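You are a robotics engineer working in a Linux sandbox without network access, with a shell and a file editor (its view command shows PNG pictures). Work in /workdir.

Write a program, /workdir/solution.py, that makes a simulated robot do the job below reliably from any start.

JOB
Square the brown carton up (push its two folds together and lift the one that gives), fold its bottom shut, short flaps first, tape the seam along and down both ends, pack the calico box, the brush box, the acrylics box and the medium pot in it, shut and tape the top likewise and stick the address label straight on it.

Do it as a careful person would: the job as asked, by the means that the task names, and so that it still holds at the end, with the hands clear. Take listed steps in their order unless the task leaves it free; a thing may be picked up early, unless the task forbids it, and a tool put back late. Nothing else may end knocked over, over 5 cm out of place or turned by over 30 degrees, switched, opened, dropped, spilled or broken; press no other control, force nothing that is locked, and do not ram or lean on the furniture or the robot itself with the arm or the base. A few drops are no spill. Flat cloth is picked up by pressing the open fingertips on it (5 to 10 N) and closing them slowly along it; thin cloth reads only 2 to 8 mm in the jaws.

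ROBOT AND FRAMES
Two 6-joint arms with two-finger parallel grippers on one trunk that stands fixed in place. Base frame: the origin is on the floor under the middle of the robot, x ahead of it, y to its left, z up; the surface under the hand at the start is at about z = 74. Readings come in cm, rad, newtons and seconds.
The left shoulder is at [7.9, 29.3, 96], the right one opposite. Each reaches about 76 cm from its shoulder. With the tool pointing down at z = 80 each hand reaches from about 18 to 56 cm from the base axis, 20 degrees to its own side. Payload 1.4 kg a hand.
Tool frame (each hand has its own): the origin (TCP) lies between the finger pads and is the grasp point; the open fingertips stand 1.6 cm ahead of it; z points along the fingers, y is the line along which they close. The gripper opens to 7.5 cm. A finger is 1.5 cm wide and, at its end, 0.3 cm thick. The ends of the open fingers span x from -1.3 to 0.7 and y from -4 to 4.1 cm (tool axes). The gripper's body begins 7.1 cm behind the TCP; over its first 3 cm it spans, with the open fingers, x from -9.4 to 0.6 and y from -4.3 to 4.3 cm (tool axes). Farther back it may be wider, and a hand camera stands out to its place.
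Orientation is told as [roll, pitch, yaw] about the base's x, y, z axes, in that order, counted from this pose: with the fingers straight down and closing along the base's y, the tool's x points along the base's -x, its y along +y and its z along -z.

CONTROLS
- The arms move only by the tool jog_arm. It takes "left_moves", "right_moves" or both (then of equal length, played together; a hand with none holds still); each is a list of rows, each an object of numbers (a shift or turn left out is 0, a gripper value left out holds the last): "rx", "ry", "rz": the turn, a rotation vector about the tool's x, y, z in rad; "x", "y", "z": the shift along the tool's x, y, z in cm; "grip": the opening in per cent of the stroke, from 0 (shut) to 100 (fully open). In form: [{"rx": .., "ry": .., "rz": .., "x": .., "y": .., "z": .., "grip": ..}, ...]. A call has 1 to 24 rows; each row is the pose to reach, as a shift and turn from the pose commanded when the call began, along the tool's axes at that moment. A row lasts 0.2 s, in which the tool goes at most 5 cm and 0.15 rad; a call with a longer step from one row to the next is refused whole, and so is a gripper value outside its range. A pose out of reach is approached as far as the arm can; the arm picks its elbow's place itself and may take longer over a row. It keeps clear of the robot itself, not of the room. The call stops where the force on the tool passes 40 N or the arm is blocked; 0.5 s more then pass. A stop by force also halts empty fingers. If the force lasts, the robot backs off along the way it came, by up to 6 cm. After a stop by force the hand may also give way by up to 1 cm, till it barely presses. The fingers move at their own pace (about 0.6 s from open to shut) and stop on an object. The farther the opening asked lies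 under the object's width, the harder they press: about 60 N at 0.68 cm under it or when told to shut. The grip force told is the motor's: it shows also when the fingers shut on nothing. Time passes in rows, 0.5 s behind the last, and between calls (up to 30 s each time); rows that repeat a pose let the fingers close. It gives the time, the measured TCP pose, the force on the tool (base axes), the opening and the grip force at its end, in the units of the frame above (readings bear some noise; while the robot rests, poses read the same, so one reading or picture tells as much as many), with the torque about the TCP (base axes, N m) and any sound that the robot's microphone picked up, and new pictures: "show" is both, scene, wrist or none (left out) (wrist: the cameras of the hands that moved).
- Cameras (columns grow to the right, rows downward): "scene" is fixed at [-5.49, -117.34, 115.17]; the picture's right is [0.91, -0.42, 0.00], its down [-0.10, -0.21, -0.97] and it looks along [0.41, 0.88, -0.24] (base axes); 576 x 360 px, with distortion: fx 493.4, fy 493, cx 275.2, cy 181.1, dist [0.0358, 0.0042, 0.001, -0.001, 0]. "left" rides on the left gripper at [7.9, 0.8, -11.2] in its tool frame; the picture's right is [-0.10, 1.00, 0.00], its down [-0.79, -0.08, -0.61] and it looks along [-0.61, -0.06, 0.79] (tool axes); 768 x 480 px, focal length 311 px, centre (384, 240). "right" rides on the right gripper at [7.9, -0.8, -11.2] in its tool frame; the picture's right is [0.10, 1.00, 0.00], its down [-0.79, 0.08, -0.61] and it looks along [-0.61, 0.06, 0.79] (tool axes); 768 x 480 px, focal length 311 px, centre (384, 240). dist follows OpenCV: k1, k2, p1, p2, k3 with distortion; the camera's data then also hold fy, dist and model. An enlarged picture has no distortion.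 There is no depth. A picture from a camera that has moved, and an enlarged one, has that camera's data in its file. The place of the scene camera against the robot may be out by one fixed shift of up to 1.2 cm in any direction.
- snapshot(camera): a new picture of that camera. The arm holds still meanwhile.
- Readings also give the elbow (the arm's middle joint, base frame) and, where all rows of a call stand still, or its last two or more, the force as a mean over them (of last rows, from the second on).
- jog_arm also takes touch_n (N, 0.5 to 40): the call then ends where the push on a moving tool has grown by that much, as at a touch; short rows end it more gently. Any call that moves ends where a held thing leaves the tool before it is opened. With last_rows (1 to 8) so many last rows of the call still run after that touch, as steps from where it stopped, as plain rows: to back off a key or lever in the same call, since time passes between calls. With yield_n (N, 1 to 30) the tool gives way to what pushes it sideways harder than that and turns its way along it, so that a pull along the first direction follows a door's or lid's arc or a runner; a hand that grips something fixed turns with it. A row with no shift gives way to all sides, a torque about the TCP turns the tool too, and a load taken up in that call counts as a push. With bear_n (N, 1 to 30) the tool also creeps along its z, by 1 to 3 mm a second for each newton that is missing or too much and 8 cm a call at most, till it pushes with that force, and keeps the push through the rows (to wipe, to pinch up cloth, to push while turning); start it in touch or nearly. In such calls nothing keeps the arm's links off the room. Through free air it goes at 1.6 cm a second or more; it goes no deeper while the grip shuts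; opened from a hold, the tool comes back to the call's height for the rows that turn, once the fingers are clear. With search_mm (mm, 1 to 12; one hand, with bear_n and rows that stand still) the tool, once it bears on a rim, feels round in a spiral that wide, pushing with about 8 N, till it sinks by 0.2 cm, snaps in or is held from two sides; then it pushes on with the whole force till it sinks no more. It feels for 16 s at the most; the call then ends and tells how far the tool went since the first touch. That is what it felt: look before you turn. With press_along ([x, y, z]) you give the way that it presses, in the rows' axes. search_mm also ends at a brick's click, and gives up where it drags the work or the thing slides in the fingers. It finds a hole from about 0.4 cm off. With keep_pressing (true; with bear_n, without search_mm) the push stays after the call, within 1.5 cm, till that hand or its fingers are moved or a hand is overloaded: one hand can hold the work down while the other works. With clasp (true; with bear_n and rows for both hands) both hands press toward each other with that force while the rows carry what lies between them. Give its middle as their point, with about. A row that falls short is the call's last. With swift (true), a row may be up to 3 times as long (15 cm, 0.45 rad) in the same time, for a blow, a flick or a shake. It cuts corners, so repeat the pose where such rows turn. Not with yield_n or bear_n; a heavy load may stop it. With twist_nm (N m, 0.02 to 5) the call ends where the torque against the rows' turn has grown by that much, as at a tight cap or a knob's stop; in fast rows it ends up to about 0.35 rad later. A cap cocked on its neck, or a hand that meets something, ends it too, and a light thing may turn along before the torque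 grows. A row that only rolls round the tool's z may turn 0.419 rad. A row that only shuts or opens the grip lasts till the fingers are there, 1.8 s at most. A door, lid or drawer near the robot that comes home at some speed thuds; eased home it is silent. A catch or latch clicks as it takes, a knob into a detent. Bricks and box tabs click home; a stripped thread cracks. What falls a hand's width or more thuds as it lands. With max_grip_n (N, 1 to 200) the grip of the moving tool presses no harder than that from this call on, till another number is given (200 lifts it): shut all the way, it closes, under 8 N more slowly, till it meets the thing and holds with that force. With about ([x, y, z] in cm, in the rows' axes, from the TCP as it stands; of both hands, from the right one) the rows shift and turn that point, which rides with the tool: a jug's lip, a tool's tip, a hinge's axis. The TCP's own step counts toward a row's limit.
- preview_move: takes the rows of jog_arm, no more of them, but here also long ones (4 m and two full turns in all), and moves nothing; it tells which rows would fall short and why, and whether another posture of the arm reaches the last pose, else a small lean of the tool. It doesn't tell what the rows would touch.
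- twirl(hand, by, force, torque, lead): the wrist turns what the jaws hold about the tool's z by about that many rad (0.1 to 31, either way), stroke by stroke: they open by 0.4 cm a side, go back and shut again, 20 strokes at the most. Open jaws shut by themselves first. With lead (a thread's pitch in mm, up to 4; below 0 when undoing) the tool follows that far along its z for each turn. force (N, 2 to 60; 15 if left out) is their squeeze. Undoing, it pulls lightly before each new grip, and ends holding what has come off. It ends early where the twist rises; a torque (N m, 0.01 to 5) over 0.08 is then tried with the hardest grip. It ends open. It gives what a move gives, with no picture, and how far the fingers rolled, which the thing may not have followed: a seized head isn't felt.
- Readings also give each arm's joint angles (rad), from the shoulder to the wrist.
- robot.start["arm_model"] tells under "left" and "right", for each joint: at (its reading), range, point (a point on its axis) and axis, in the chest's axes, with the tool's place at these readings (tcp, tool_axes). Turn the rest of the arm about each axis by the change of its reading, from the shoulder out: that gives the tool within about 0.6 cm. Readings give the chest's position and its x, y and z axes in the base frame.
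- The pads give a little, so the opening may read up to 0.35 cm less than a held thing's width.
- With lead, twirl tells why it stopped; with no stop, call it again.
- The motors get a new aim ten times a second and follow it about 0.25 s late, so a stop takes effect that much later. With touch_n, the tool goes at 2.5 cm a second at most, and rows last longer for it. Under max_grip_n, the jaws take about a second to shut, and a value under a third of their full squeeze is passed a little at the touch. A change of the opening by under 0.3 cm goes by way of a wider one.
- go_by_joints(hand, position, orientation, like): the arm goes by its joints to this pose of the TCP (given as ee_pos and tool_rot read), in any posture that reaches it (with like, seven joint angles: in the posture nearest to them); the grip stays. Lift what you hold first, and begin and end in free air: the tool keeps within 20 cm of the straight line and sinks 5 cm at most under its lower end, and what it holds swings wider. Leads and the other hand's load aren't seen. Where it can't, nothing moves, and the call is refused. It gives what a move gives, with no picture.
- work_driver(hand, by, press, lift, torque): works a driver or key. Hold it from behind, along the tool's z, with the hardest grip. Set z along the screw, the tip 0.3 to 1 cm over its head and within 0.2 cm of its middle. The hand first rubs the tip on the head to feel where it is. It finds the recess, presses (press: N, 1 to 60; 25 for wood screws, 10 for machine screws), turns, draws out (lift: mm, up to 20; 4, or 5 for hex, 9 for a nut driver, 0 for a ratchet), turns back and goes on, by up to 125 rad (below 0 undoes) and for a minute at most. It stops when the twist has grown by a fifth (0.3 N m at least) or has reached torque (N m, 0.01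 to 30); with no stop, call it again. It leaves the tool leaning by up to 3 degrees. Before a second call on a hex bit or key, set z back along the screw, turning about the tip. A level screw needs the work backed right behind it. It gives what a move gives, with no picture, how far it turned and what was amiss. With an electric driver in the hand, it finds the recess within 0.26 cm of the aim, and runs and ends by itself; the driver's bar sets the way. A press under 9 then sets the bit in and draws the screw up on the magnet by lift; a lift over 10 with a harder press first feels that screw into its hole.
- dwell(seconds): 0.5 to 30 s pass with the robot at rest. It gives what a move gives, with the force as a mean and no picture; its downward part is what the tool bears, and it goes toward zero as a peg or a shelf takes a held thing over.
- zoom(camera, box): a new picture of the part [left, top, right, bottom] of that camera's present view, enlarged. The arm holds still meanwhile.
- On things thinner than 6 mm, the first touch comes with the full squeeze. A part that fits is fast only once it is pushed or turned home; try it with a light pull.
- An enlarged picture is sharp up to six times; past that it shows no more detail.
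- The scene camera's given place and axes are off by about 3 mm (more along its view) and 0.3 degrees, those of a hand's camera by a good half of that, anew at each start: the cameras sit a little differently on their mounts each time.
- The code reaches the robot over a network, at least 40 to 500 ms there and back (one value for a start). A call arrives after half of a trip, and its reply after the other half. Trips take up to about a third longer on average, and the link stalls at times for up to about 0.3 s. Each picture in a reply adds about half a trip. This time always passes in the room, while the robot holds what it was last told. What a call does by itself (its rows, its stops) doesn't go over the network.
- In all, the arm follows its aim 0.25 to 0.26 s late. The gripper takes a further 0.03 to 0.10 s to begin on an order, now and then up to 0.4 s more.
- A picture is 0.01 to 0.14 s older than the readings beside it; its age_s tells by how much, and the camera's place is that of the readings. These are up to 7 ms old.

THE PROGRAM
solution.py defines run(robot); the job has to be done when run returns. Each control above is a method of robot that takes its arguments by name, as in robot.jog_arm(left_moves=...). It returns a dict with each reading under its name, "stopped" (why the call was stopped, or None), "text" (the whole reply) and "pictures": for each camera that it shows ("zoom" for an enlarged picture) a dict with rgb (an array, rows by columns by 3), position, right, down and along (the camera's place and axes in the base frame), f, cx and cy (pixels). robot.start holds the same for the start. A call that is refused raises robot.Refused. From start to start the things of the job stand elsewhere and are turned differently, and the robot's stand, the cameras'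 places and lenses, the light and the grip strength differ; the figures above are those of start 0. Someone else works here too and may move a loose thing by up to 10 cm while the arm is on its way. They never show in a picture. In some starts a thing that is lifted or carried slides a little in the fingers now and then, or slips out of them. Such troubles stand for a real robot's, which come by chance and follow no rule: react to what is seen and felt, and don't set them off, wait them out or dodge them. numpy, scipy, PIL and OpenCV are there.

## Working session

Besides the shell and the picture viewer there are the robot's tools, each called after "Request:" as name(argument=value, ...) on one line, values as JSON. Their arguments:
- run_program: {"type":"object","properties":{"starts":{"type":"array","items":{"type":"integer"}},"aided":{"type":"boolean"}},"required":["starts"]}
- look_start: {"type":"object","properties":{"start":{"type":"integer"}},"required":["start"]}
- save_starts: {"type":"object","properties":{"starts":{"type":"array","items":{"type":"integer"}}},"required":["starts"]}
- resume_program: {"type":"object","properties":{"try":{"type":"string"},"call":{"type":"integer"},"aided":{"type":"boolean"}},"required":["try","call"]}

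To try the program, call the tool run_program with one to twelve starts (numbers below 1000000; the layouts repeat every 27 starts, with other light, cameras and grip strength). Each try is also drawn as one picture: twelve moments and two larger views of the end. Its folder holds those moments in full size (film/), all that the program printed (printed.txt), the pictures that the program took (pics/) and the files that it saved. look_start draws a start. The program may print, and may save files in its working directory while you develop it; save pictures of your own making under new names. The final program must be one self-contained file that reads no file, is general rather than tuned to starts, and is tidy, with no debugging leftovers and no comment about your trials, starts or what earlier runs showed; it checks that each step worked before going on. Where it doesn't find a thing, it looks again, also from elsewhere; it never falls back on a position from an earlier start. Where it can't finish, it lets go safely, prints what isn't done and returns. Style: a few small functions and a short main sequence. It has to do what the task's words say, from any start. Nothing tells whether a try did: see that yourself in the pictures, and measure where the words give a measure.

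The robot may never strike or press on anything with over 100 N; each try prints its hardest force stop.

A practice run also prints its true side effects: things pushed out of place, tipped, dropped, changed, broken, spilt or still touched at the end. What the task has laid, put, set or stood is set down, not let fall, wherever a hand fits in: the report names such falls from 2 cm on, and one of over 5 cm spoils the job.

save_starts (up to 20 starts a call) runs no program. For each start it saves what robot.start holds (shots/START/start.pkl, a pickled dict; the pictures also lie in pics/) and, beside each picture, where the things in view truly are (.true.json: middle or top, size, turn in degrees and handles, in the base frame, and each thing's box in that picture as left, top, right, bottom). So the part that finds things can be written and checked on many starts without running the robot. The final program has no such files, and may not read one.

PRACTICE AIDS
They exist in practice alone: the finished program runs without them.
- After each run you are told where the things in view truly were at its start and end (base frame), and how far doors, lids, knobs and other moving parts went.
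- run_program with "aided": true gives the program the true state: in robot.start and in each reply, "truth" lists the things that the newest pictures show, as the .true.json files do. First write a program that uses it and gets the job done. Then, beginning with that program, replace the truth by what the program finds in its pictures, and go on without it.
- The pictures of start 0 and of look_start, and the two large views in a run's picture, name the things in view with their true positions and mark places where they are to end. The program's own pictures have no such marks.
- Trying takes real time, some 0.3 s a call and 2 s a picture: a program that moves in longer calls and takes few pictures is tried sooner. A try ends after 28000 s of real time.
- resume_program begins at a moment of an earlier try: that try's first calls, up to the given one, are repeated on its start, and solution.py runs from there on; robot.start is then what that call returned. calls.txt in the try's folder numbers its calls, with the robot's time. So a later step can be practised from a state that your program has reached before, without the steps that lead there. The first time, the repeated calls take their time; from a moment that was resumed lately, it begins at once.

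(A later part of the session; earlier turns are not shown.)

Request:
resume_program(try="111_start88", call=388, aided=true)

```text
start 88: the program ran to its end; ended at 1090 s after 78 calls; force stops 0; side effects: kit carton back top is still touched; kit carton front top is still touched; picture: runs/113_start88/film.png
truly, at the start (base frame, cm): brown carton middle [50.8, -22.6, 74.2], turned -79.0 degrees; calico box middle [43.7, -3.3, 75.8], turned 31.0 degrees; brown carton inside top [46.6, -23.4, 81.8], turned -79.0 degrees; brush box middle [35.1, 4.4, 75.0], turned 37.0 degrees; acrylics box middle [34.3, 23.1, 75.7], turned -121.0 degrees; medium pot middle [54.6, 20.7, 75.9], turned -112.0 degrees; address label middle [59.9, 8.4, 81.5], turned -77.0 degrees; brown carton left bottom flap middle [42.0, -20.7, 74.8], turned to 0.0 degrees (shut 90.0, open 0.0); brown carton front bottom flap middle [42.3, -24.2, 74.2], turned to 0.0 degrees (shut 90.0, open 0.0); brown carton left wall middle [50.1, -19.1, 74.8], turned to 2.0 degrees (shut 90.0, open 0.0); brown carton back bottom flap middle [45.2, -38.9, 75.1], turned to 0.0 degrees (shut 90.0, open 0.0); brown carton right bottom flap middle [46.3, -42.3, 74.4], turned to -0.0 degrees (shut 90.0, open 0.0); brown carton back wall middle [53.7, -37.3, 75.1], turned to 178.0 degrees (shut 90.0, open 0.0); brown carton left top flap middle [58.2, -17.5, 74.8], turned to 0.0 degrees (shut 90.0, open 0.0); brown carton front top flap middle [59.2, -20.9, 74.2], turned to 0.0 degrees (shut 90.0, open 0.0); brown carton right wall middle [54.4, -40.7, 74.4], turned to 2.0 degrees (shut 90.0, open 0.0)
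truly, at the end (base frame, cm): brown carton middle [52.3, -10.9, 79.0], turned -42.0 degrees; acrylics box middle [48.0, -13.7, 76.4], turned 136.0 degrees; medium pot middle [49.0, -14.8, 80.0], turned -175.0 degrees; address label middle [59.9, 8.4, 81.5], turned -77.0 degrees; brown carton back top flap middle [44.4, -19.3, 83.8], turned to 90.0 degrees (shut 90.0, open 0.0); brown carton front top flap middle [49.8, -13.8, 83.9], turned to 87.8 degrees (shut 90.0, open 0.0); brown carton right top flap middle [52.6, -21.4, 83.4], turned to 89.7 degrees (shut 90.0, open 0.0); brown carton left top flap middle [41.5, -11.7, 83.4], turned to 89.7 degrees (shut 90.0, open 0.0); brown carton back wall middle [41.8, -22.1, 79.0], turned to 88.8 degrees (shut 90.0, open 0.0); brown carton back bottom flap middle [44.4, -19.3, 74.2], turned to 90.0 degrees (shut 90.0, open 0.0); brown carton right wall middle [55.4, -24.0, 79.0], turned to 91.2 degrees (shut 90.0, open 0.0); brown carton right bottom flap middle [52.6, -21.4, 74.5], turned to 89.7 degrees (shut 90.0, open 0.0); brown carton left wall middle [38.7, -9.1, 79.0], turned to 91.2 degrees (shut 90.0, open 0.0); label feeder middle [63.6, 9.2, 77.7], turned -77.0 degrees; red tape gun middle [55.6, -50.0, 76.9], turned 43.0 degrees; carton leaflet middle [82.1, -19.2, 87.3], turned -74.0 degrees
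truly, parts that move: brown carton left bottom flap turns from 90 (shut) to 0 (open) degrees: 0 at the start, 0 to 107.6 on the way, 89.7 at the end; brown carton front bottom flap turns from 90 (shut) to 0 (open) degrees: 0 at the start, 0 to 90.3 on the way, 90 at the end; brown carton left wall turns from 90 (shut) to 0 (open) degrees: 2 at the start, 2 to 91.2 on the way, 91.2 at the end; brown carton back bottom flap turns from 90 (shut) to 0 (open) degrees: 0 at the start, -1 to 90.3 on the way, 90 at the end; brown carton right bottom flap turns from 90 (shut) to 0 (open) degrees: -0 at the start, -0 to 117.6 on the way, 89.7 at the end; brown carton back wall turns from 90 (shut) to 0 (open) degrees: 178 at the start, 88.8 to 178 on the way, 88.8 at the end; brown carton left top flap turns from 90 (shut) to 0 (open) degrees: 0 at the start, -1.1 to 105.7 on the way, 89.7 at the end; brown carton front top flap turns from 90 (shut) to 0 (open) degrees: 0 at the start, -9.6 to 88 on the way, 87.8 at the end
```

```bash
cd /workdir && cut -c1-170 runs/113_start88/out.txt
```

```text
[390] find tape g  s0.86 55.9,-50.3,42.3  err .3,-.3,-.7 
== checkpoint stand3 at call 390, 890 s, real 2
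[394] far l d.1,-.1,.3 F-1,1,0 r d7.0,.8,3.5 F-6,2,-9 | C-.1,.5 y0 W91 F 3 -1 ? ?
Mishap: a short flap does not fold.
   at [394] close_carton>crease_far_flap>check_folded
[402] find carton  s0.83 45.9,-17.5,-44.8,89.8 -1,1,-1,4 err -.2,-.4,.2,-.2 91 F 2 -1 -1 3
[404] find tape g  s0.86 55.8,-50.5,43.7  err .2,-.5,.7 
[407] pinch 0.29 l d.1,-.3,.0 F-1,0,0 | C-.1,-.1 y-0 W91 F 2 2 -1 3
[409] inside l d.3,-.3,.0 F-2,0,-3 r d-.4,.2,-.2 F0,-1,1 | C-.3,-.1 y-0 W91 F 2 2 -1 2
[410] splay l d.2,-.2,.1 F-1,2,-3 r d-.4,.7,-.7 F1,-4,3 | C-.4,-.2 y-1 W91 F 2 -10 -1 -8
[411] back l d.3,-.3,.0 F-1,0,1 r d-.3,.1,-.1 F0,-0,-0 | C-.2,-.1 y-1 W91 F 2 -2 -1 -2
[415] find carton  s0.85 45.8,-17.8,-44.9,89.0 5,2,-1,-1 err .1,-.3,.8,-2.1 91 F 2 -1 -1 -2
[419] far l d.1,-.1,.3 F0,0,-1 r d-.2,-.3,-.2 F-0,1,-5 | C-.2,.2 y1 W91 F 113 -1 -1 ?
[422] back l d-.1,-.1,-.1 F-1,0,0 r d0,-.1,-.5 F-0,-0,2 | C-.2,.2 y1 W91 F 61 ? -0 -2
[423] near l d.0,.2,-.1 F2,-0,-5 r d-.2,-.1,-.5 F0,-0,2 | C-.2,.2 y1 W91 F 61 ? 92 -2
[425] both l d.1,.2,-.1 F1,-0,-5 r d-.4,-.5,-.8 F0,-0,-2 | C-.2,.2 y1 W91 F 99 -1 93 -2
[426] fork l d-.5,1.4,-1.3 F4,-2,-6 | C-.2,.2 y1 W91 F 100 -1 106 -2
[427] roll 0.36 l d-.6,-1.2,-.2 F-2,2,-2 r d-.1,0,-.9 F-0,-1,-1 | C-.1,.7 y-1 W91 F 103 -1 91 60
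[428] tip l d-.2,-.4,-.4 F2,1,0 | C.0,.9 y-2 W91 F 101 -1 86 29
[429] off l d.2,.0,.8 F1,-1,-1 | C.3,.9 y-1 W91 F 102 -1 86 29
[430] free | C.0,.9 y-2 W91 F 82 -1 86 28
[433] find carton  s0.89 46.2,-17.4,-45.7,89.0 86,3,85,28 err -.3,-.2,1.0,-2.1 91 F 82 -1 86 28
[436] pinch 0.31 l d.1,-.2,0 F-4,1,2 | C.3,.3 y1 t89  W91 F 81 -1 86 26
[437] 77 l d-.3,-.9,-.2 F3,0,-4 r d-.2,-.2,-.1 F-0,0,1 | C.2,-.3 y-1 W91 F 89 -1 89 77
[439] open l d-.1,-.3,-.3 F-3,1,1 | C.2,-.1 y-1 W91 F 84 -1 87 36
[440] off l d.2,-.8,.9 F-3,2,-0 | C.2,-.1 y-1 
[442] find carton  s0.91 47.0,-16.7,-42.2,88.9 88,2,87,36 err -.1,-.3,.2,-2.3 91 F 84 -1 87 36
[445] pinch 0.29 l d.1,.2,-.1 F-2,-0,1 | C.1,.3 y0 W91 F 84 2 87 36
[448] first l d.0,.0,-.4 F-3,-0,-4 r d0,1.4,-.4 F1,-2,-7 | C-.1,.3 y-0 W91 F 90 3 90 90
   [449] !! left hand out of reach: row 15 (row 15: meet the robot's body; short by 0.4 cm and 0.07 rad)
   [451] !! left hand out of reach: row 1 (row 1: meet the robot's body; short by 1.2 cm and 0.07 rad)
[452] 77 l d-.1,.4,.1 F2,1,-1 r d.0,1.4,-.4 F0,-2,-7 | C-.1,.2 y0 W91 F 90 73 90 90
[454] open l d-.1,.4,-.3 F-2,-1,1 | C-.1,.2 y0 W91 F 90 39 90 90
[455] off l d.2,.4,.9 F6,-1,-4 | C.0,.2 y0 
[459] find carton  s0.96 47.1,-17.1,-41.9,89.3 90,38,96,93 err .0,-.6,0,-1.9 91 F 90 39 90 90
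   tip 5.2,-1.0,-.1
[461] 90 l d.1,.4,.1 F-0,-1,-8 r d.0,1.4,-.4 F0,-2,-7 | C-.4,.4 y0 W91 F 90 88 90 90
[466] find carton  s0.94 47.3,-16.7,-41.4,88.2 101,97,101,91 err .2,-.2,.3,-3.0 91 F 90 88 90 90
   tip .9,-2.3,.1
== checkpoint fold3 at call 466, 1090 s, real 174
EXC Abort() experiment:2112 > steps:2107 > persevere:1898 > <lambda>:1888 > close_carton:1738 > take_gun:2111
end 466 calls 1090 s real 174 cpu 16
```

```bash
cd /workdir && ./go end && ./dryall 5 6 9 10 11 13 14 15 16 20 21 24 25 82 2>&1 | cut -c1-170
```

```text
15:12:02
push_folds>follow lE n=2: 5: 0.2 body-addre1, 20: 0.4 body-addre1
set_walls blockl n=13: 20: -1.3 F13, 15: -0.5 F13, 21: -0.3 F13
close_carton>roll_right_flap lC n=14: 5: 0.0 body-carton4, 6: 0.0 body-carton4, 9: 0.0 body-carton4
close_carton>bar_long_flaps>T LR n=14: 15: 1.7 tipA-body, 21: 1.7 tipA-body, 10: 1.8 tipA-body
close_carton>bar_long_flaps LR n=14: 5: 2.2 tipA-body, 6: 2.2 tipA-body, 9: 2.2 tipA-body
close_carton>bar_long_flaps lC n=14: 5: -0.2 body-carton4, 6: -0.2 body-carton4, 9: -0.2 body-carton4
roll_to>roll LR n=14: 5: 3.1 tipA-groller, 6: 3.1 tipA-groller, 9: 3.1 tipA-groller
lean along_seam left n=13: 6: -13 , 16: -13 , 82: -13 
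run_tape>along_seam LR n=14: 5: 3.1 tipA-groller, 6: 3.1 tipA-groller, 9: 3.1 tipA-groller
down_near_end>roll rK n=14: 5: 2.0 motor-trunk, 6: 2.0 motor-trunk, 9: 2.0 motor-trunk
roll_to>roll rK n=14: 5: 1.7 motor-trunk, 6: 1.7 motor-trunk, 9: 1.7 motor-trunk
lean brace left n=3: 6: -9 , 16: -9 , 82: -9 
carry>take lE n=3: 16: 0.2 finA-addre0, 6: 0.2 finB-addre1, 13: 0.4 finB-addre1
brace blockl n=7: 6: -1.0 F19, 16: -0.9 F19, 82: -0.4 F19
next_lift>lift_carton lC n=4: 21: -1.4 body-carton4, 10: -1.4 body-carton6, 20: -1.0 body-carton5
lean roll_right_flap right n=3: 9: -9 , 14: -9 , 15: -9 
lean crease_long_flap left n=1: 9: -9 
look_at>visit>T LR n=1: 10: 3.2 j5-cam
lean swivel_gun right n=1: 10: -10 
next_lift>lift_carton rC n=1: 15: -0.5 body-carton4
next_lift>lift_carton lE n=1: 16: 0.3 finA-calic0
follow blockl n=1: 20: -0.3 F11
lean fold_short_flaps right n=1: 82: -9 
lean lift_carton right n=1: 82: -9 
```

Request:
run_program(starts=[113,114,117,118,119,121,122,123,124,128,129,130], aided=true)

```text
start 113: the program ran to its end; ended at 1285 s after 519 calls; force stops 0; side effects: none; picture: runs/114_start113/film.png
truly, at the start (base frame, cm): brown carton middle [48.1, -15.1, 74.2], turned -98.0 degrees; calico box middle [38.9, 2.8, 75.8], turned 17.0 degrees; brown carton inside top [44.0, -14.4, 81.8], turned -98.0 degrees; brush box middle [35.1, 10.3, 75.0], turned 32.0 degrees; acrylics box middle [24.5, 15.7, 75.7], turned 147.0 degrees; medium pot middle [43.8, 19.9, 75.9], turned 64.0 degrees; address label middle [55.2, 11.0, 81.5], turned -77.0 degrees; used flat brush middle [18.0, 54.1, 84.6], turned -45.0 degrees; used round brush middle [17.0, 53.8, 84.1], turned -45.0 degrees; brown carton back bottom flap middle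 [37.4, -28.6, 75.1], turned to 0.0 degrees (shut 90.0, open 0.0); used filbert brush middle [18.2, 55.3, 83.6], turned -45.0 degrees; brown carton front bottom flap middle [39.6, -13.8, 74.2], turned to 0.0 degrees (shut 90.0, open 0.0); brown carton right bottom flap middle [37.3, -32.2, 74.4], turned to -0.0 degrees (shut 90.0, open 0.0); brown carton left bottom flap middle [40.5, -10.4, 74.8], turned to 0.0 degrees (shut 90.0, open 0.0); brown carton back wall middle [45.9, -29.9, 75.1], turned to 178.0 degrees (shut 90.0, open 0.0); brown brush pot middle [16.3, 55.9, 80.2], turned -45.0 degrees
truly, at the end (base frame, cm): brown carton middle [53.9, -10.8, 79.0], turned -40.0 degrees; address label middle [50.6, -11.9, 84.0], turned -129.0 degrees; used round brush middle [17.0, 53.8, 84.1], turned -45.0 degrees; used flat brush middle [18.0, 54.1, 84.6], turned -45.0 degrees; brown carton back top flap middle [46.4, -19.6, 83.8], turned to 89.8 degrees (shut 90.0, open 0.0); brown carton back wall middle [44.0, -22.5, 79.0], turned to 89.4 degrees (shut 90.0, open 0.0); brown brush pot middle [16.3, 55.9, 80.2], turned -45.0 degrees; brown carton left top flap middle [43.3, -12.0, 83.4], turned to 89.8 degrees (shut 90.0, open 0.0); brown carton right top flap middle [54.7, -21.3, 83.4], turned to 89.8 degrees (shut 90.0, open 0.0); brown carton front top flap middle [51.5, -13.8, 83.8], turned to 90.1 degrees (shut 90.0, open 0.0); brown carton back bottom flap middle [46.4, -19.6, 74.2], turned to 90.0 degrees (shut 90.0, open 0.0); brown carton left wall middle [40.4, -9.5, 79.0], turned to 90.6 degrees (shut 90.0, open 0.0); brown carton right wall middle [57.6, -23.8, 79.0], turned to 90.6 degrees (shut 90.0, open 0.0)
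truly, parts that move: brown carton back bottom flap turns from 90 (shut) to 0 (open) degrees: 0 at the start, -1.3 to 90.3 on the way, 90 at the end; brown carton front bottom flap turns from 90 (shut) to 0 (open) degrees: 0 at the start, -0.1 to 90.3 on the way, 90 at the end; brown carton right bottom flap turns from 90 (shut) to 0 (open) degrees: -0 at the start, -0 to 113.3 on the way, 89.7 at the end; brown carton left bottom flap turns from 90 (shut) to 0 (open) degrees: 0 at the start, 0 to 110.8 on the way, 89.7 at the end; brown carton back wall turns from 90 (shut) to 0 (open) degrees: 178 at the start, 45 to 178 on the way, 89.4 at the end; brown carton left wall turns from 90 (shut) to 0 (open) degrees: 2 at the start, 2 to 135 on the way, 90.6 at the end; brown carton left top flap turns from 90 (shut) to 0 (open) degrees: 0 at the start, -1.5 to 112.1 on the way, 89.8 at the end; brown carton front top flap turns from 90 (shut) to 0 (open) degrees: 0 at the start, -1.7 to 90.1 on the way, 90.1 at the end

start 114: the program ran to its end; ended at 1362 s after 570 calls; force stops 1, the hardest at 40 N; side effects: none; picture: runs/114_start114/film.png
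truly, at the start (base frame, cm): brown carton middle [54.5, -20.2, 74.2], turned -84.0 degrees; calico box middle [46.1, -2.7, 75.8], turned 11.0 degrees; brown carton inside top [50.3, -20.7, 81.8], turned -84.0 degrees; brush box middle [45.2, 1.6, 75.0], turned 8.0 degrees; acrylics box middle [37.4, 19.0, 75.7], turned 53.0 degrees; medium pot middle [41.9, 12.9, 75.9], turned -42.0 degrees; address label middle [58.1, 16.0, 81.5], turned -54.0 degrees; used round brush middle [27.6, 50.2, 84.1], turned -45.0 degrees; used flat brush middle [28.6, 50.6, 84.6], turned -45.0 degrees; used filbert brush middle [28.8, 51.8, 83.6], turned -45.0 degrees; brown brush pot middle [26.9, 52.3, 80.2], turned -45.0 degrees; brown carton left bottom flap middle [45.9, -17.7, 74.8], turned to 0.0 degrees (shut 90.0, open 0.0); brown carton front bottom flap middle [45.9, -21.2, 74.2], turned to 0.0 degrees (shut 90.0, open 0.0); brown carton left wall middle [54.1, -16.7, 74.8], turned to 2.0 degrees (shut 90.0, open 0.0); brown carton back bottom flap middle [47.6, -36.1, 75.1], turned to 0.0 degrees (shut 90.0, open 0.0); narrow brown brush middle [9.3, 71.0, 75.4], turned 134.0 degrees
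truly, at the end (base frame, cm): brown carton middle [53.0, -11.0, 79.0], turned -40.0 degrees; address label middle [49.4, -13.0, 84.0], turned -130.0 degrees; used round brush middle [27.6, 50.2, 84.1], turned -45.0 degrees; used flat brush middle [28.6, 50.6, 84.6], turned -45.0 degrees; used filbert brush middle [28.8, 51.8, 83.6], turned -45.0 degrees; brown brush pot middle [26.9, 52.3, 80.2], turned -45.0 degrees; brown carton back top flap middle [45.4, -19.7, 83.8], turned to 89.9 degrees (shut 90.0, open 0.0); brown carton back wall middle [43.0, -22.7, 79.0], turned to 88.9 degrees (shut 90.0, open 0.0); brown carton right top flap middle [53.7, -21.5, 83.4], turned to 90.0 degrees (shut 90.0, open 0.0); brown carton front top flap middle [50.6, -14.0, 83.8], turned to 90.3 degrees (shut 90.0, open 0.0); brown carton back bottom flap middle [45.4, -19.7, 74.2], turned to 90.0 degrees (shut 90.0, open 0.0); brown carton left wall middle [39.4, -9.7, 79.0], turned to 91.1 degrees (shut 90.0, open 0.0); brown carton right wall middle [56.6, -24.0, 79.0], turned to 91.1 degrees (shut 90.0, open 0.0)
truly, parts that move: brown carton left bottom flap turns from 90 (shut) to 0 (open) degrees: 0 at the start, 0 to 111.5 on the way, 89.7 at the end; brown carton front bottom flap turns from 90 (shut) to 0 (open) degrees: 0 at the start, 0 to 90.3 on the way, 90 at the end; brown carton left wall turns from 90 (shut) to 0 (open) degrees: 2 at the start, 2 to 135 on the way, 91.1 at the end; brown carton back bottom flap turns from 90 (shut) to 0 (open) degrees: 0 at the start, 0 to 90.3 on the way, 90 at the end; brown carton left top flap turns from 90 (shut) to 0 (open) degrees: 0 at the start, -2.4 to 109.5 on the way, 90 at the end; brown carton front top flap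 turns from 90 (shut) to 0 (open) degrees: 0 at the start, -1.4 to 90.3 on the way, 90.3 at the end; brown carton right bottom flap turns from 90 (shut) to 0 (open) degrees: -0 at the start, -0 to 117.9 on the way, 89.7 at the end; brown carton back wall turns from 90 (shut) to 0 (open) degrees: 178 at the start, 45 to 178 on the way, 88.9 at the end

start 117: the program ran to its end; ended at 2052 s after 851 calls; force stops 0; side effects: none; picture: runs/114_start117/film.png
truly, at the start (base frame, cm): brown carton middle [53.7, -18.7, 74.2], turned -81.0 degrees; calico box middle [45.6, 1.4, 75.8], turned 11.0 degrees; brown carton inside top [49.6, -19.4, 81.8], turned -81.0 degrees; brush box middle [38.0, 6.0, 75.0], turned 41.0 degrees; acrylics box middle [32.2, 22.7, 75.7], turned 101.0 degrees; medium pot middle [51.5, 18.0, 75.9], turned 67.0 degrees; address label middle [59.9, 12.6, 81.5], turned -102.0 degrees; used round brush middle [24.1, 53.8, 84.1], turned -45.0 degrees; used flat brush middle [25.1, 54.1, 84.6], turned -45.0 degrees; used filbert brush middle [25.2, 55.3, 83.6], turned -45.0 degrees; brown brush pot middle [23.3, 55.9, 80.2], turned -45.0 degrees; brown carton left bottom flap middle [45.0, -16.5, 74.8], turned to 0.0 degrees (shut 90.0, open 0.0); brown carton front bottom flap middle [45.2, -20.1, 74.2], turned to 0.0 degrees (shut 90.0, open 0.0); brown carton left wall middle [53.2, -15.2, 74.8], turned to 2.0 degrees (shut 90.0, open 0.0); brown carton back bottom flap middle [47.6, -34.9, 75.1], turned to 0.0 degrees (shut 90.0, open 0.0); brown carton right bottom flap middle [48.6, -38.3, 74.4], turned to -0.0 degrees (shut 90.0, open 0.0)
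truly, at the end (base frame, cm): brown carton middle [52.1, -10.3, 79.0], turned -33.0 degrees; calico box middle [46.1, -20.7, 76.5], turned -35.0 degrees; brush box middle [44.5, -20.5, 79.3], turned -38.0 degrees; address label middle [59.9, 12.6, 81.5], turned -102.0 degrees; used round brush middle [24.1, 53.8, 84.1], turned -45.0 degrees; used flat brush middle [25.1, 54.1, 84.6], turned -45.0 degrees; used filbert brush middle [25.2, 55.3, 83.6], turned -45.0 degrees; brown carton back top flap middle [45.2, -20.6, 86.1], turned to 52.3 degrees (shut 90.0, open 0.0); brown carton back wall middle [43.5, -23.1, 79.0], turned to 89.8 degrees (shut 90.0, open 0.0); brown brush pot middle [23.3, 55.9, 80.2], turned -45.0 degrees; brown carton left top flap middle [41.6, -12.7, 83.6], turned to 87.4 degrees (shut 90.0, open 0.0); brown carton right top flap middle [54.0, -20.8, 83.6], turned to 87.4 degrees (shut 90.0, open 0.0); brown carton front top flap middle [50.4, -12.8, 86.1], turned to 52.3 degrees (shut 90.0, open 0.0); brown carton left wall middle [38.5, -10.6, 79.0], turned to 90.2 degrees (shut 90.0, open 0.0); brown carton back bottom flap middle [45.6, -19.9, 74.2], turned to 90.0 degrees (shut 90.0, open 0.0); red tape gun middle [55.7, -47.7, 76.9], turned 46.0 degrees
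truly, parts that move: brown carton left bottom flap turns from 90 (shut) to 0 (open) degrees: 0 at the start, 0 to 113.2 on the way, 89.7 at the end; brown carton front bottom flap turns from 90 (shut) to 0 (open) degrees: 0 at the start, 0 to 90.3 on the way, 90 at the end; brown carton left wall turns from 90 (shut) to 0 (open) degrees: 2 at the start, 2 to 135 on the way, 90.2 at the end; brown carton back bottom flap turns from 90 (shut) to 0 (open) degrees: 0 at the start, -0.6 to 90.3 on the way, 90 at the end; brown carton right bottom flap turns from 90 (shut) to 0 (open) degrees: -0 at the start, -0 to 118.5 on the way, 89.7 at the end; brown carton left top flap turns from 90 (shut) to 0 (open) degrees: 0 at the start, 0 to 111.1 on the way, 87.4 at the end; brown carton front top flap turns from 90 (shut) to 0 (open) degrees: 0 at the start, -0.3 to 90.3 on the way, 52.3 at the end; brown carton back wall turns from 90 (shut) to 0 (open) degrees: 178 at the start, 45 to 178 on the way, 89.8 at the end

start 118: the program ran to its end; ended at 1374 s after 550 calls; force stops 0; side effects: none; picture: runs/114_start118/film.png
truly, at the start (base frame, cm): calico box middle [43.6, -5.1, 75.8], turned 3.0 degrees; brown carton inside top [45.6, -23.0, 81.8], turned -78.0 degrees; brush box middle [44.4, 0.4, 75.0], turned 13.0 degrees; acrylics box middle [33.1, 7.5, 75.7], turned 5.0 degrees; medium pot middle [53.3, 13.7, 75.9], turned 61.0 degrees; address label middle [60.4, 4.8, 81.5], turned -70.0 degrees; used flat brush middle [25.1, 47.0, 84.6], turned -45.0 degrees; used round brush middle [24.1, 46.7, 84.1], turned -45.0 degrees; used filbert brush middle [25.2, 48.2, 83.6], turned -45.0 degrees; brown brush pot middle [23.3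, 48.8, 80.2], turned -45.0 degrees; brown carton left bottom flap middle [41.0, -20.4, 74.8], turned to 0.0 degrees (shut 90.0, open 0.0); brown carton front bottom flap middle [41.3, -23.9, 74.2], turned to 0.0 degrees (shut 90.0, open 0.0); brown carton back bottom flap middle [44.3, -38.6, 75.1], turned to 0.0 degrees (shut 90.0, open 0.0); brown carton left wall middle [49.0, -18.7, 74.8], turned to 2.0 degrees (shut 90.0, open 0.0); brown carton right bottom flap middle [45.4, -42.0, 74.4], turned to -0.0 degrees (shut 90.0, open 0.0); brown carton back wall middle [52.7, -36.9, 75.1], turned to 178.0 degrees (shut 90.0, open 0.0)
truly, at the end (base frame, cm): brown carton middle [53.6, -10.2, 79.0], turned -38.0 degrees; address label middle [50.2, -12.1, 84.0], turned -128.0 degrees; brown brush pot middle [23.3, 48.8, 80.2], turned -45.0 degrees; brown carton back top flap middle [46.1, -19.0, 83.8], turned to 89.9 degrees (shut 90.0, open 0.0); brown carton back wall middle [43.8, -22.0, 79.0], turned to 88.3 degrees (shut 90.0, open 0.0); brown carton left top flap middle [42.8, -11.7, 83.4], turned to 89.8 degrees (shut 90.0, open 0.0); brown carton right top flap middle [54.6, -20.6, 83.4], turned to 89.8 degrees (shut 90.0, open 0.0); brown carton back bottom flap middle [46.1, -19.0, 74.2], turned to 90.0 degrees (shut 90.0, open 0.0); brown carton front top flap middle [51.3, -13.2, 83.8], turned to 90.1 degrees (shut 90.0, open 0.0); brown carton left wall middle [39.9, -9.2, 79.0], turned to 91.7 degrees (shut 90.0, open 0.0); brown carton right wall middle [57.5, -23.1, 79.0], turned to 91.7 degrees (shut 90.0, open 0.0)
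truly, parts that move: brown carton left bottom flap turns from 90 (shut) to 0 (open) degrees: 0 at the start, 0 to 108.5 on the way, 89.7 at the end; brown carton front bottom flap turns from 90 (shut) to 0 (open) degrees: 0 at the start, 0 to 90.3 on the way, 90 at the end; brown carton back bottom flap turns from 90 (shut) to 0 (open) degrees: 0 at the start, -10.2 to 90.3 on the way, 90 at the end; brown carton left wall turns from 90 (shut) to 0 (open) degrees: 2 at the start, 2 to 135 on the way, 91.7 at the end; brown carton right bottom flap turns from 90 (shut) to 0 (open) degrees: -0 at the start, -0 to 114.1 on the way, 89.7 at the end; brown carton back wall turns from 90 (shut) to 0 (open) degrees: 178 at the start, 45 to 178 on the way, 88.3 at the end; brown carton left top flap turns from 90 (shut) to 0 (open) degrees: 0 at the start, 0 to 109.1 on the way, 89.8 at the end; brown carton front top flap turns from 90 (shut) to 0 (open) degrees: 0 at the start, -0.3 to 90.1 on the way, 90.1 at the end

start 119: the program ran to its end; ended at 1455 s after 606 calls; force stops 0; side effects: none; picture: runs/114_start119/film.png
truly, at the start (base frame, cm): brown carton middle [50.7, -22.5, 74.2], turned -79.0 degrees; calico box middle [44.0, 0.2, 75.8], turned 7.0 degrees; brown carton inside top [46.6, -23.3, 81.8], turned -79.0 degrees; brush box middle [36.0, -4.7, 75.0], turned -5.0 degrees; acrylics box middle [30.9, 10.3, 75.7], turned 40.0 degrees; medium pot middle [29.9, 20.7, 75.9], turned -139.0 degrees; address label middle [52.4, 11.5, 81.5], turned -50.0 degrees; brown carton left bottom flap middle [42.0, -20.6, 74.8], turned to 0.0 degrees (shut 90.0, open 0.0); brown carton front bottom flap middle [42.3, -24.2, 74.2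], turned to 0.0 degrees (shut 90.0, open 0.0); brown carton left wall middle [50.1, -19.1, 74.8], turned to 2.0 degrees (shut 90.0, open 0.0); brown carton back bottom flap middle [45.1, -38.9, 75.1], turned to 0.0 degrees (shut 90.0, open 0.0); label feeder middle [55.3, 14.0, 77.7], turned -50.0 degrees; brown carton right bottom flap middle [46.2, -42.2, 74.4], turned to -0.0 degrees (shut 90.0, open 0.0); brown carton back wall middle [53.6, -37.2, 75.1], turned to 178.0 degrees (shut 90.0, open 0.0); brown carton left top flap middle [58.2, -17.5, 74.8], turned to 0.0 degrees (shut 90.0, open 0.0); brown carton front top flap middle [59.2, -20.9, 74.2], turned to 0.0 degrees (shut 90.0, open 0.0)
truly, at the end (base frame, cm): brown carton middle [53.2, -11.2, 79.0], turned -41.0 degrees; address label middle [50.1, -12.0, 84.0], turned -132.0 degrees; used round brush middle [20.6, 50.2, 84.1], turned -45.0 degrees; used flat brush middle [21.6, 50.6, 84.6], turned -45.0 degrees; used filbert brush middle [21.7, 51.8, 83.6], turned -45.0 degrees; brown brush pot middle [19.8, 52.3, 80.2], turned -45.0 degrees; brown carton back top flap middle [45.4, -19.7, 83.8], turned to 89.8 degrees (shut 90.0, open 0.0); brown carton back wall middle [42.9, -22.5, 79.0], turned to 88.7 degrees (shut 90.0, open 0.0); brown carton left top flap middle [42.4, -12.1, 83.4], turned to 89.7 degrees (shut 90.0, open 0.0); brown carton right top flap middle [53.7, -21.6, 83.4], turned to 89.7 degrees (shut 90.0, open 0.0); brown carton front top flap middle [50.7, -14.1, 83.8], turned to 90.0 degrees (shut 90.0, open 0.0); brown carton back bottom flap middle [45.4, -19.7, 74.2], turned to 90.0 degrees (shut 90.0, open 0.0); brown carton left wall middle [39.6, -9.5, 79.0], turned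 to 91.3 degrees (shut 90.0, open 0.0); brown carton right wall middle [56.5, -24.2, 79.0], turned to 91.3 degrees (shut 90.0, open 0.0)
truly, parts that move: brown carton left bottom flap turns from 90 (shut) to 0 (open) degrees: 0 at the start, 0 to 103.4 on the way, 89.7 at the end; brown carton front bottom flap turns from 90 (shut) to 0 (open) degrees: 0 at the start, -0.8 to 90.3 on the way, 90 at the end; brown carton left wall turns from 90 (shut) to 0 (open) degrees: 2 at the start, 2 to 135 on the way, 91.3 at the end; brown carton back bottom flap turns from 90 (shut) to 0 (open) degrees: 0 at the start, -1.3 to 90.3 on the way, 90 at the end; brown carton right bottom flap turns from 90 (shut) to 0 (open) degrees: -0 at the start, -0 to 118.7 on the way, 89.7 at the end; brown carton back wall turns from 90 (shut) to 0 (open) degrees: 178 at the start, 45 to 178 on the way, 88.7 at the end; brown carton left top flap turns from 90 (shut) to 0 (open) degrees: 0 at the start, -1.2 to 106.7 on the way, 89.7 at the end; brown carton front top flap turns from 90 (shut) to 0 (open) degrees: 0 at the start, -8.7 to 90 on the way, 90 at the end

start 121: the program ran to its end; ended at 1446 s after 582 calls; force stops 1, the hardest at 40 N; side effects: none; picture: runs/114_start121/film.png
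truly, at the start (base frame, cm): brown carton middle [49.5, -22.4, 74.2], turned -78.0 degrees; calico box middle [43.4, -2.2, 75.8], turned 30.0 degrees; brown carton inside top [45.4, -23.3, 81.8], turned -78.0 degrees; brush box middle [39.3, 4.8, 75.0], turned 29.0 degrees; acrylics box middle [28.0, 14.3, 75.7], turned 6.0 degrees; medium pot middle [35.9, 23.1, 75.9], turned -129.0 degrees; address label middle [58.7, 9.2, 81.5], turned -65.0 degrees; used flat brush middle [21.6, 50.6, 84.6], turned -45.0 degrees; used round brush middle [20.6, 50.2, 84.1], turned -45.0 degrees; used filbert brush middle [21.7, 51.8, 83.6], turned -45.0 degrees; brown brush pot middle [19.8, 52.3, 80.2], turned -45.0 degrees; brown carton left bottom flap middle [40.7, -20.6, 74.8], turned to 0.0 degrees (shut 90.0, open 0.0); brown carton front bottom flap middle [41.1, -24.2, 74.2], turned to 0.0 degrees (shut 90.0, open 0.0); brown carton left wall middle [48.8, -19.0, 74.8], turned to 2.0 degrees (shut 90.0, open 0.0); brown carton back bottom flap middle [44.1, -38.8, 75.1], turned to 0.0 degrees (shut 90.0, open 0.0); brown carton left top flap middle [56.9, -17.3, 74.8], turned to 0.0 degrees (shut 90.0, open 0.0)
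truly, at the end (base frame, cm): brown carton middle [40.4, -20.9, 86.4], turned -43.0 degrees; calico box middle [45.7, 17.0, 75.8], turned 14.0 degrees; brown carton inside top [45.6, -15.3, 90.6], turned -43.0 degrees; brush box middle [39.3, 4.8, 75.0], turned 29.0 degrees; acrylics box middle [28.0, 14.3, 75.7], turned 6.0 degrees; medium pot middle [35.9, 23.1, 75.9], turned -129.0 degrees; address label middle [58.7, 9.2, 81.5], turned -65.0 degrees; used round brush middle [20.6, 50.2, 84.1], turned -45.0 degrees; used flat brush middle [21.6, 50.6, 84.6], turned -45.0 degrees; used filbert brush middle [21.7, 51.8, 83.6], turned -45.0 degrees; brown carton front bottom flap middle [43.0, -18.1, 91.2], turned to 90.3 degrees (shut 90.0, open 0.0); brown carton right bottom flap middle [51.0, -20.3, 90.8], turned to 90.0 degrees (shut 90.0, open 0.0); brown brush pot middle [19.8, 52.3, 80.2], turned -45.0 degrees; brown carton left bottom flap middle [40.3, -10.3, 90.8], turned to 90.0 degrees (shut 90.0, open 0.0); brown carton front top flap middle [40.4, -20.8, 77.8], turned to 1.7 degrees (shut 90.0, open 0.0); brown carton right wall middle [53.8, -23.0, 86.4], turned to 89.6 degrees (shut 90.0, open 0.0)
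truly, parts that move: brown carton left bottom flap turns from 90 (shut) to 0 (open) degrees: 0 at the start, 0 to 114 on the way, 90 at the end; brown carton front bottom flap turns from 90 (shut) to 0 (open) degrees: 0 at the start, 0 to 90.3 on the way, 90.3 at the end; brown carton left wall turns from 90 (shut) to 0 (open) degrees: 2 at the start, 2 to 135 on the way, 89.6 at the end; brown carton back bottom flap turns from 90 (shut) to 0 (open) degrees: 0 at the start, 0 to 90.3 on the way, 89.9 at the end; brown carton left top flap turns from 90 (shut) to 0 (open) degrees: 0 at the start, 0 to 0 on the way, 0 at the end; brown carton front top flap turns from 90 (shut) to 0 (open) degrees: 0 at the start, -0.1 to 7 on the way, 1.7 at the end; brown carton back wall turns from 90 (shut) to 0 (open) degrees: 178 at the start, 45 to 178 on the way, 90.4 at the end; brown carton right bottom flap turns from 90 (shut) to 0 (open) degrees: -0 at the start, -0 to 108.1 on the way, 90 at the end

start 122: the program ran to its end; ended at 1336 s after 536 calls; force stops 0; side effects: none; picture: runs/114_start122/film.png
truly, at the start (base frame, cm): brown carton middle [49.8, -10.3, 74.2], turned -69.0 degrees; calico box middle [33.9, 1.6, 75.8], turned 24.0 degrees; brown carton inside top [45.9, -11.8, 81.8], turned -69.0 degrees; brush box middle [37.5, 8.3, 75.0], turned 28.0 degrees; acrylics box middle [31.0, 19.8, 75.7], turned 64.0 degrees; medium pot middle [39.6, 27.0, 75.9], turned 97.0 degrees; address label middle [53.5, 16.1, 81.5], turned -94.0 degrees; brown carton left bottom flap middle [40.9, -10.0, 74.8], turned to 0.0 degrees (shut 90.0, open 0.0); brown carton front bottom flap middle [41.8, -13.4, 74.2], turned to 0.0 degrees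 (shut 90.0, open 0.0); brown carton left wall middle [48.6, -7.0, 74.8], turned to 2.0 degrees (shut 90.0, open 0.0); brown carton back bottom flap middle [47.1, -27.4, 75.1], turned to 0.0 degrees (shut 90.0, open 0.0); brown carton right bottom flap middle [48.8, -30.6, 74.4], turned to -0.0 degrees (shut 90.0, open 0.0); brown carton back wall middle [55.2, -24.3, 75.1], turned to 178.0 degrees (shut 90.0, open 0.0); brown carton left top flap middle [56.3, -4.1, 74.8], turned to 0.0 degrees (shut 90.0, open 0.0); brown carton front top flap middle [57.9, -7.2, 74.2], turned to 0.0 degrees (shut 90.0, open 0.0); brown carton right wall middle [56.5, -27.6, 74.4], turned to 2.0 degrees (shut 90.0, open 0.0)
truly, at the end (base frame, cm): brown carton middle [53.1, -10.8, 79.0], turned -40.0 degrees; address label middle [49.5, -11.9, 84.0], turned -129.0 degrees; used flat brush middle [18.0, 54.1, 84.6], turned -45.0 degrees; used round brush middle [17.0, 53.8, 84.1], turned -45.0 degrees; used filbert brush middle [18.2, 55.3, 83.6], turned -45.0 degrees; brown carton back top flap middle [45.7, -19.6, 83.8], turned to 89.9 degrees (shut 90.0, open 0.0); brown carton back wall middle [43.2, -22.5, 79.0], turned to 90.3 degrees (shut 90.0, open 0.0); brown brush pot middle [16.3, 55.9, 80.2], turned -45.0 degrees; brown carton right top flap middle [53.7, -21.4, 83.4], turned to 89.8 degrees (shut 90.0, open 0.0); brown carton front top flap middle [50.6, -13.7, 83.8], turned to 90.1 degrees (shut 90.0, open 0.0); brown carton back bottom flap middle [45.7, -19.6, 74.2], turned to 90.0 degrees (shut 90.0, open 0.0); brown carton left wall middle [39.6, -9.4, 79.0], turned to 89.7 degrees (shut 90.0, open 0.0); brown carton right wall middle [56.7, -23.9, 79.0],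 turned to 89.7 degrees (shut 90.0, open 0.0)
truly, parts that move: brown carton left bottom flap turns from 90 (shut) to 0 (open) degrees: 0 at the start, 0 to 110.6 on the way, 89.7 at the end; brown carton front bottom flap turns from 90 (shut) to 0 (open) degrees: 0 at the start, 0 to 90.3 on the way, 90 at the end; brown carton left wall turns from 90 (shut) to 0 (open) degrees: 2 at the start, 2 to 135 on the way, 89.7 at the end; brown carton back bottom flap turns from 90 (shut) to 0 (open) degrees: 0 at the start, 0 to 90.3 on the way, 90 at the end; brown carton right bottom flap turns from 90 (shut) to 0 (open) degrees: -0 at the start, -0 to 118 on the way, 89.7 at the end; brown carton back wall turns from 90 (shut) to 0 (open) degrees: 178 at the start, 45 to 178 on the way, 90.3 at the end; brown carton left top flap turns from 90 (shut) to 0 (open) degrees: 0 at the start, 0 to 112.6 on the way, 89.7 at the end; brown carton front top flap turns from 90 (shut) to 0 (open) degrees: 0 at the start, -0.3 to 90.1 on the way, 90.1 at the end

start 123: the program ran to its end; ended at 1170 s after 526 calls; force stops 0; side effects: none; picture: runs/114_start123/film.png
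truly, at the start (base frame, cm): brown carton middle [48.3, -6.8, 74.2], turned -78.0 degrees; calico box middle [36.6, 11.3, 75.8], turned 3.0 degrees; brown carton inside top [44.2, -7.7, 81.8], turned -78.0 degrees; brush box middle [36.8, 19.6, 75.0], turned 37.0 degrees; acrylics box middle [28.2, 30.4, 75.7], turned 1.0 degrees; medium pot middle [50.7, 33.6, 75.9], turned -124.0 degrees; address label middle [57.5, 22.1, 81.5], turned -77.0 degrees; brown carton left bottom flap middle [39.5, -5.1, 74.8], turned to 0.0 degrees (shut 90.0, open 0.0); brown carton front bottom flap middle [39.9, -8.6, 74.2], turned to 0.0 degrees (shut 90.0, open 0.0); brown carton left wall middle [47.6, -3.4, 74.8], turned to 2.0 degrees (shut 90.0, open 0.0); brown carton back bottom flap middle [43.0, -23.3, 75.1], turned to 0.0 degrees (shut 90.0, open 0.0); brown carton right bottom flap middle [44.1, -26.6, 74.4], turned to -0.0 degrees (shut 90.0, open 0.0); label feeder middle [61.2, 23.0, 77.7], turned -77.0 degrees; brown carton left top flap middle [55.6, -1.7, 74.8], turned to 0.0 degrees (shut 90.0, open 0.0); brown carton back wall middle [51.4, -21.5, 75.1], turned to 178.0 degrees (shut 90.0, open 0.0); brown carton front top flap middle [56.8, -5.0, 74.2], turned to 0.0 degrees (shut 90.0, open 0.0)
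truly, at the end (base frame, cm): brown carton middle [53.1, -10.6, 79.0], turned -39.0 degrees; address label middle [49.6, -11.9, 84.0], turned -128.0 degrees; brown carton back top flap middle [45.7, -19.4, 83.8], turned to 89.9 degrees (shut 90.0, open 0.0); brown carton back wall middle [43.2, -22.4, 79.0], turned to 89.2 degrees (shut 90.0, open 0.0); used round brush middle [20.5, 64.4, 84.1], turned -45.0 degrees; used flat brush middle [21.5, 64.7, 84.6], turned -45.0 degrees; used filbert brush middle [21.7, 65.9, 83.6], turned -45.0 degrees; brown carton right top flap middle [53.9, -21.1, 83.4], turned to 89.8 degrees (shut 90.0, open 0.0); brown carton front top flap middle [50.7, -13.6, 83.8], turned to 90.1 degrees (shut 90.0, open 0.0); brown carton back bottom flap middle [45.7, -19.4, 74.2], turned to 90.0 degrees (shut 90.0, open 0.0); brown brush pot middle [19.8, 66.5, 80.2], turned -45.0 degrees; brown carton left wall middle [39.5, -9.4, 79.0], turned to 90.8 degrees (shut 90.0, open 0.0); brown carton right wall middle [56.8, -23.6, 79.0], turned to 90.8 degrees (shut 90.0, open 0.0)
truly, parts that move: brown carton left bottom flap turns from 90 (shut) to 0 (open) degrees: 0 at the start, 0 to 109 on the way, 89.7 at the end; brown carton front bottom flap turns from 90 (shut) to 0 (open) degrees: 0 at the start, -0.3 to 90.3 on the way, 90 at the end; brown carton left wall turns from 90 (shut) to 0 (open) degrees: 2 at the start, 2 to 135 on the way, 90.8 at the end; brown carton back bottom flap turns from 90 (shut) to 0 (open) degrees: 0 at the start, 0 to 90.3 on the way, 90 at the end; brown carton right bottom flap turns from 90 (shut) to 0 (open) degrees: -0 at the start, -0 to 114.3 on the way, 89.7 at the end; brown carton left top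 flap turns from 90 (shut) to 0 (open) degrees: 0 at the start, -0.1 to 109.4 on the way, 89.8 at the end; brown carton back wall turns from 90 (shut) to 0 (open) degrees: 178 at the start, 45 to 178 on the way, 89.2 at the end; brown carton front top flap turns from 90 (shut) to 0 (open) degrees: 0 at the start, -0.7 to 90.1 on the way, 90.1 at the end

start 124: the program ran to its end; ended at 2115 s after 878 calls; force stops 0; side effects: none; picture: runs/114_start124/film.png
truly, at the start (base frame, cm): brown carton middle [47.9, -12.1, 74.2], turned -74.0 degrees; calico box middle [39.8, 4.5, 75.8], turned 20.0 degrees; brown carton inside top [43.8, -13.2, 81.8], turned -74.0 degrees; brush box middle [38.9, 25.7, 75.0], turned -47.0 degrees; acrylics box middle [34.2, 15.8, 75.7], turned 18.0 degrees; medium pot middle [27.4, 26.7, 75.9], turned 160.0 degrees; address label middle [53.3, 22.9, 81.5], turned -71.0 degrees; brown carton left bottom flap middle [39.0, -11.0, 74.8], turned to 0.0 degrees (shut 90.0, open 0.0); brown carton front bottom flap middle [39.6, -14.4, 74.2], turned to 0.0 degrees (shut 90.0, open 0.0); brown carton back bottom flap middle [43.7, -28.8, 75.1], turned to 0.0 degrees (shut 90.0, open 0.0); brown carton left wall middle [46.9, -8.7, 74.8], turned to 2.0 degrees (shut 90.0, open 0.0); brown carton right bottom flap middle [45.1, -32.1, 74.4], turned to -0.0 degrees (shut 90.0, open 0.0); brown carton back wall middle [52.0, -26.5, 75.1], turned to 178.0 degrees (shut 90.0, open 0.0); brown carton right wall middle [53.0, -29.9, 74.4], turned to 2.0 degrees (shut 90.0, open 0.0); brown carton left top flap middle [54.8, -6.4, 74.8], turned to 0.0 degrees (shut 90.0, open 0.0); brown carton front top flap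 middle [56.2, -9.7, 74.2], turned to 0.0 degrees (shut 90.0, open 0.0)
truly, at the end (base frame, cm): brown carton middle [53.3, -9.1, 79.0], turned -42.0 degrees; acrylics box middle [51.2, -13.4, 76.3], turned -43.0 degrees; address label middle [53.3, 22.9, 81.5], turned -71.0 degrees; used round brush middle [20.6, 57.3, 84.1], turned -45.0 degrees; used flat brush middle [21.6, 57.6, 84.6], turned -45.0 degrees; brown carton back top flap middle [44.9, -18.1, 86.1], turned to 52.5 degrees (shut 90.0, open 0.0); brown carton back wall middle [42.9, -20.4, 79.0], turned to 88.8 degrees (shut 90.0, open 0.0); brown brush pot middle [19.8, 59.4, 80.2], turned -45.0 degrees; brown carton left top flap middle [42.5, -9.9, 83.5], turned to 88.1 degrees (shut 90.0, open 0.0); brown carton right top flap middle [53.6, -19.6, 83.5], turned to 88.1 degrees (shut 90.0, open 0.0); brown carton front top flap middle [51.3, -11.4, 86.1], turned to 52.7 degrees (shut 90.0, open 0.0); brown carton back bottom flap middle [45.4, -17.6, 74.2], turned to 90.0 degrees (shut 90.0, open 0.0); brown carton left wall middle [39.7, -7.3, 79.0], turned to 91.2 degrees (shut 90.0, open 0.0); brown carton right wall middle [56.4, -22.2, 79.0], turned to 91.2 degrees (shut 90.0, open 0.0)
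truly, parts that move: brown carton left bottom flap turns from 90 (shut) to 0 (open) degrees: 0 at the start, 0 to 110.3 on the way, 89.7 at the end; brown carton front bottom flap turns from 90 (shut) to 0 (open) degrees: 0 at the start, 0 to 90.3 on the way, 90 at the end; brown carton back bottom flap turns from 90 (shut) to 0 (open) degrees: 0 at the start, -1.3 to 90.3 on the way, 90 at the end; brown carton left wall turns from 90 (shut) to 0 (open) degrees: 2 at the start, 2 to 135 on the way, 91.2 at the end; brown carton right bottom flap turns from 90 (shut) to 0 (open) degrees: -0 at the start, -0 to 116.9 on the way, 89.7 at the end; brown carton back wall turns from 90 (shut) to 0 (open) degrees: 178 at the start, 45 to 178 on the way, 88.8 at the end; brown carton right wall turns from 90 (shut) to 0 (open) degrees: 2 at the start, 2 to 135 on the way, 91.2 at the end; brown carton left top flap turns from 90 (shut) to 0 (open) degrees: 0 at the start, -1.5 to 106.7 on the way, 88.1 at the end

start 128: the program ran to its end; ended at 1198 s after 390 calls; force stops 0; side effects: none; picture: runs/114_start128/film.png
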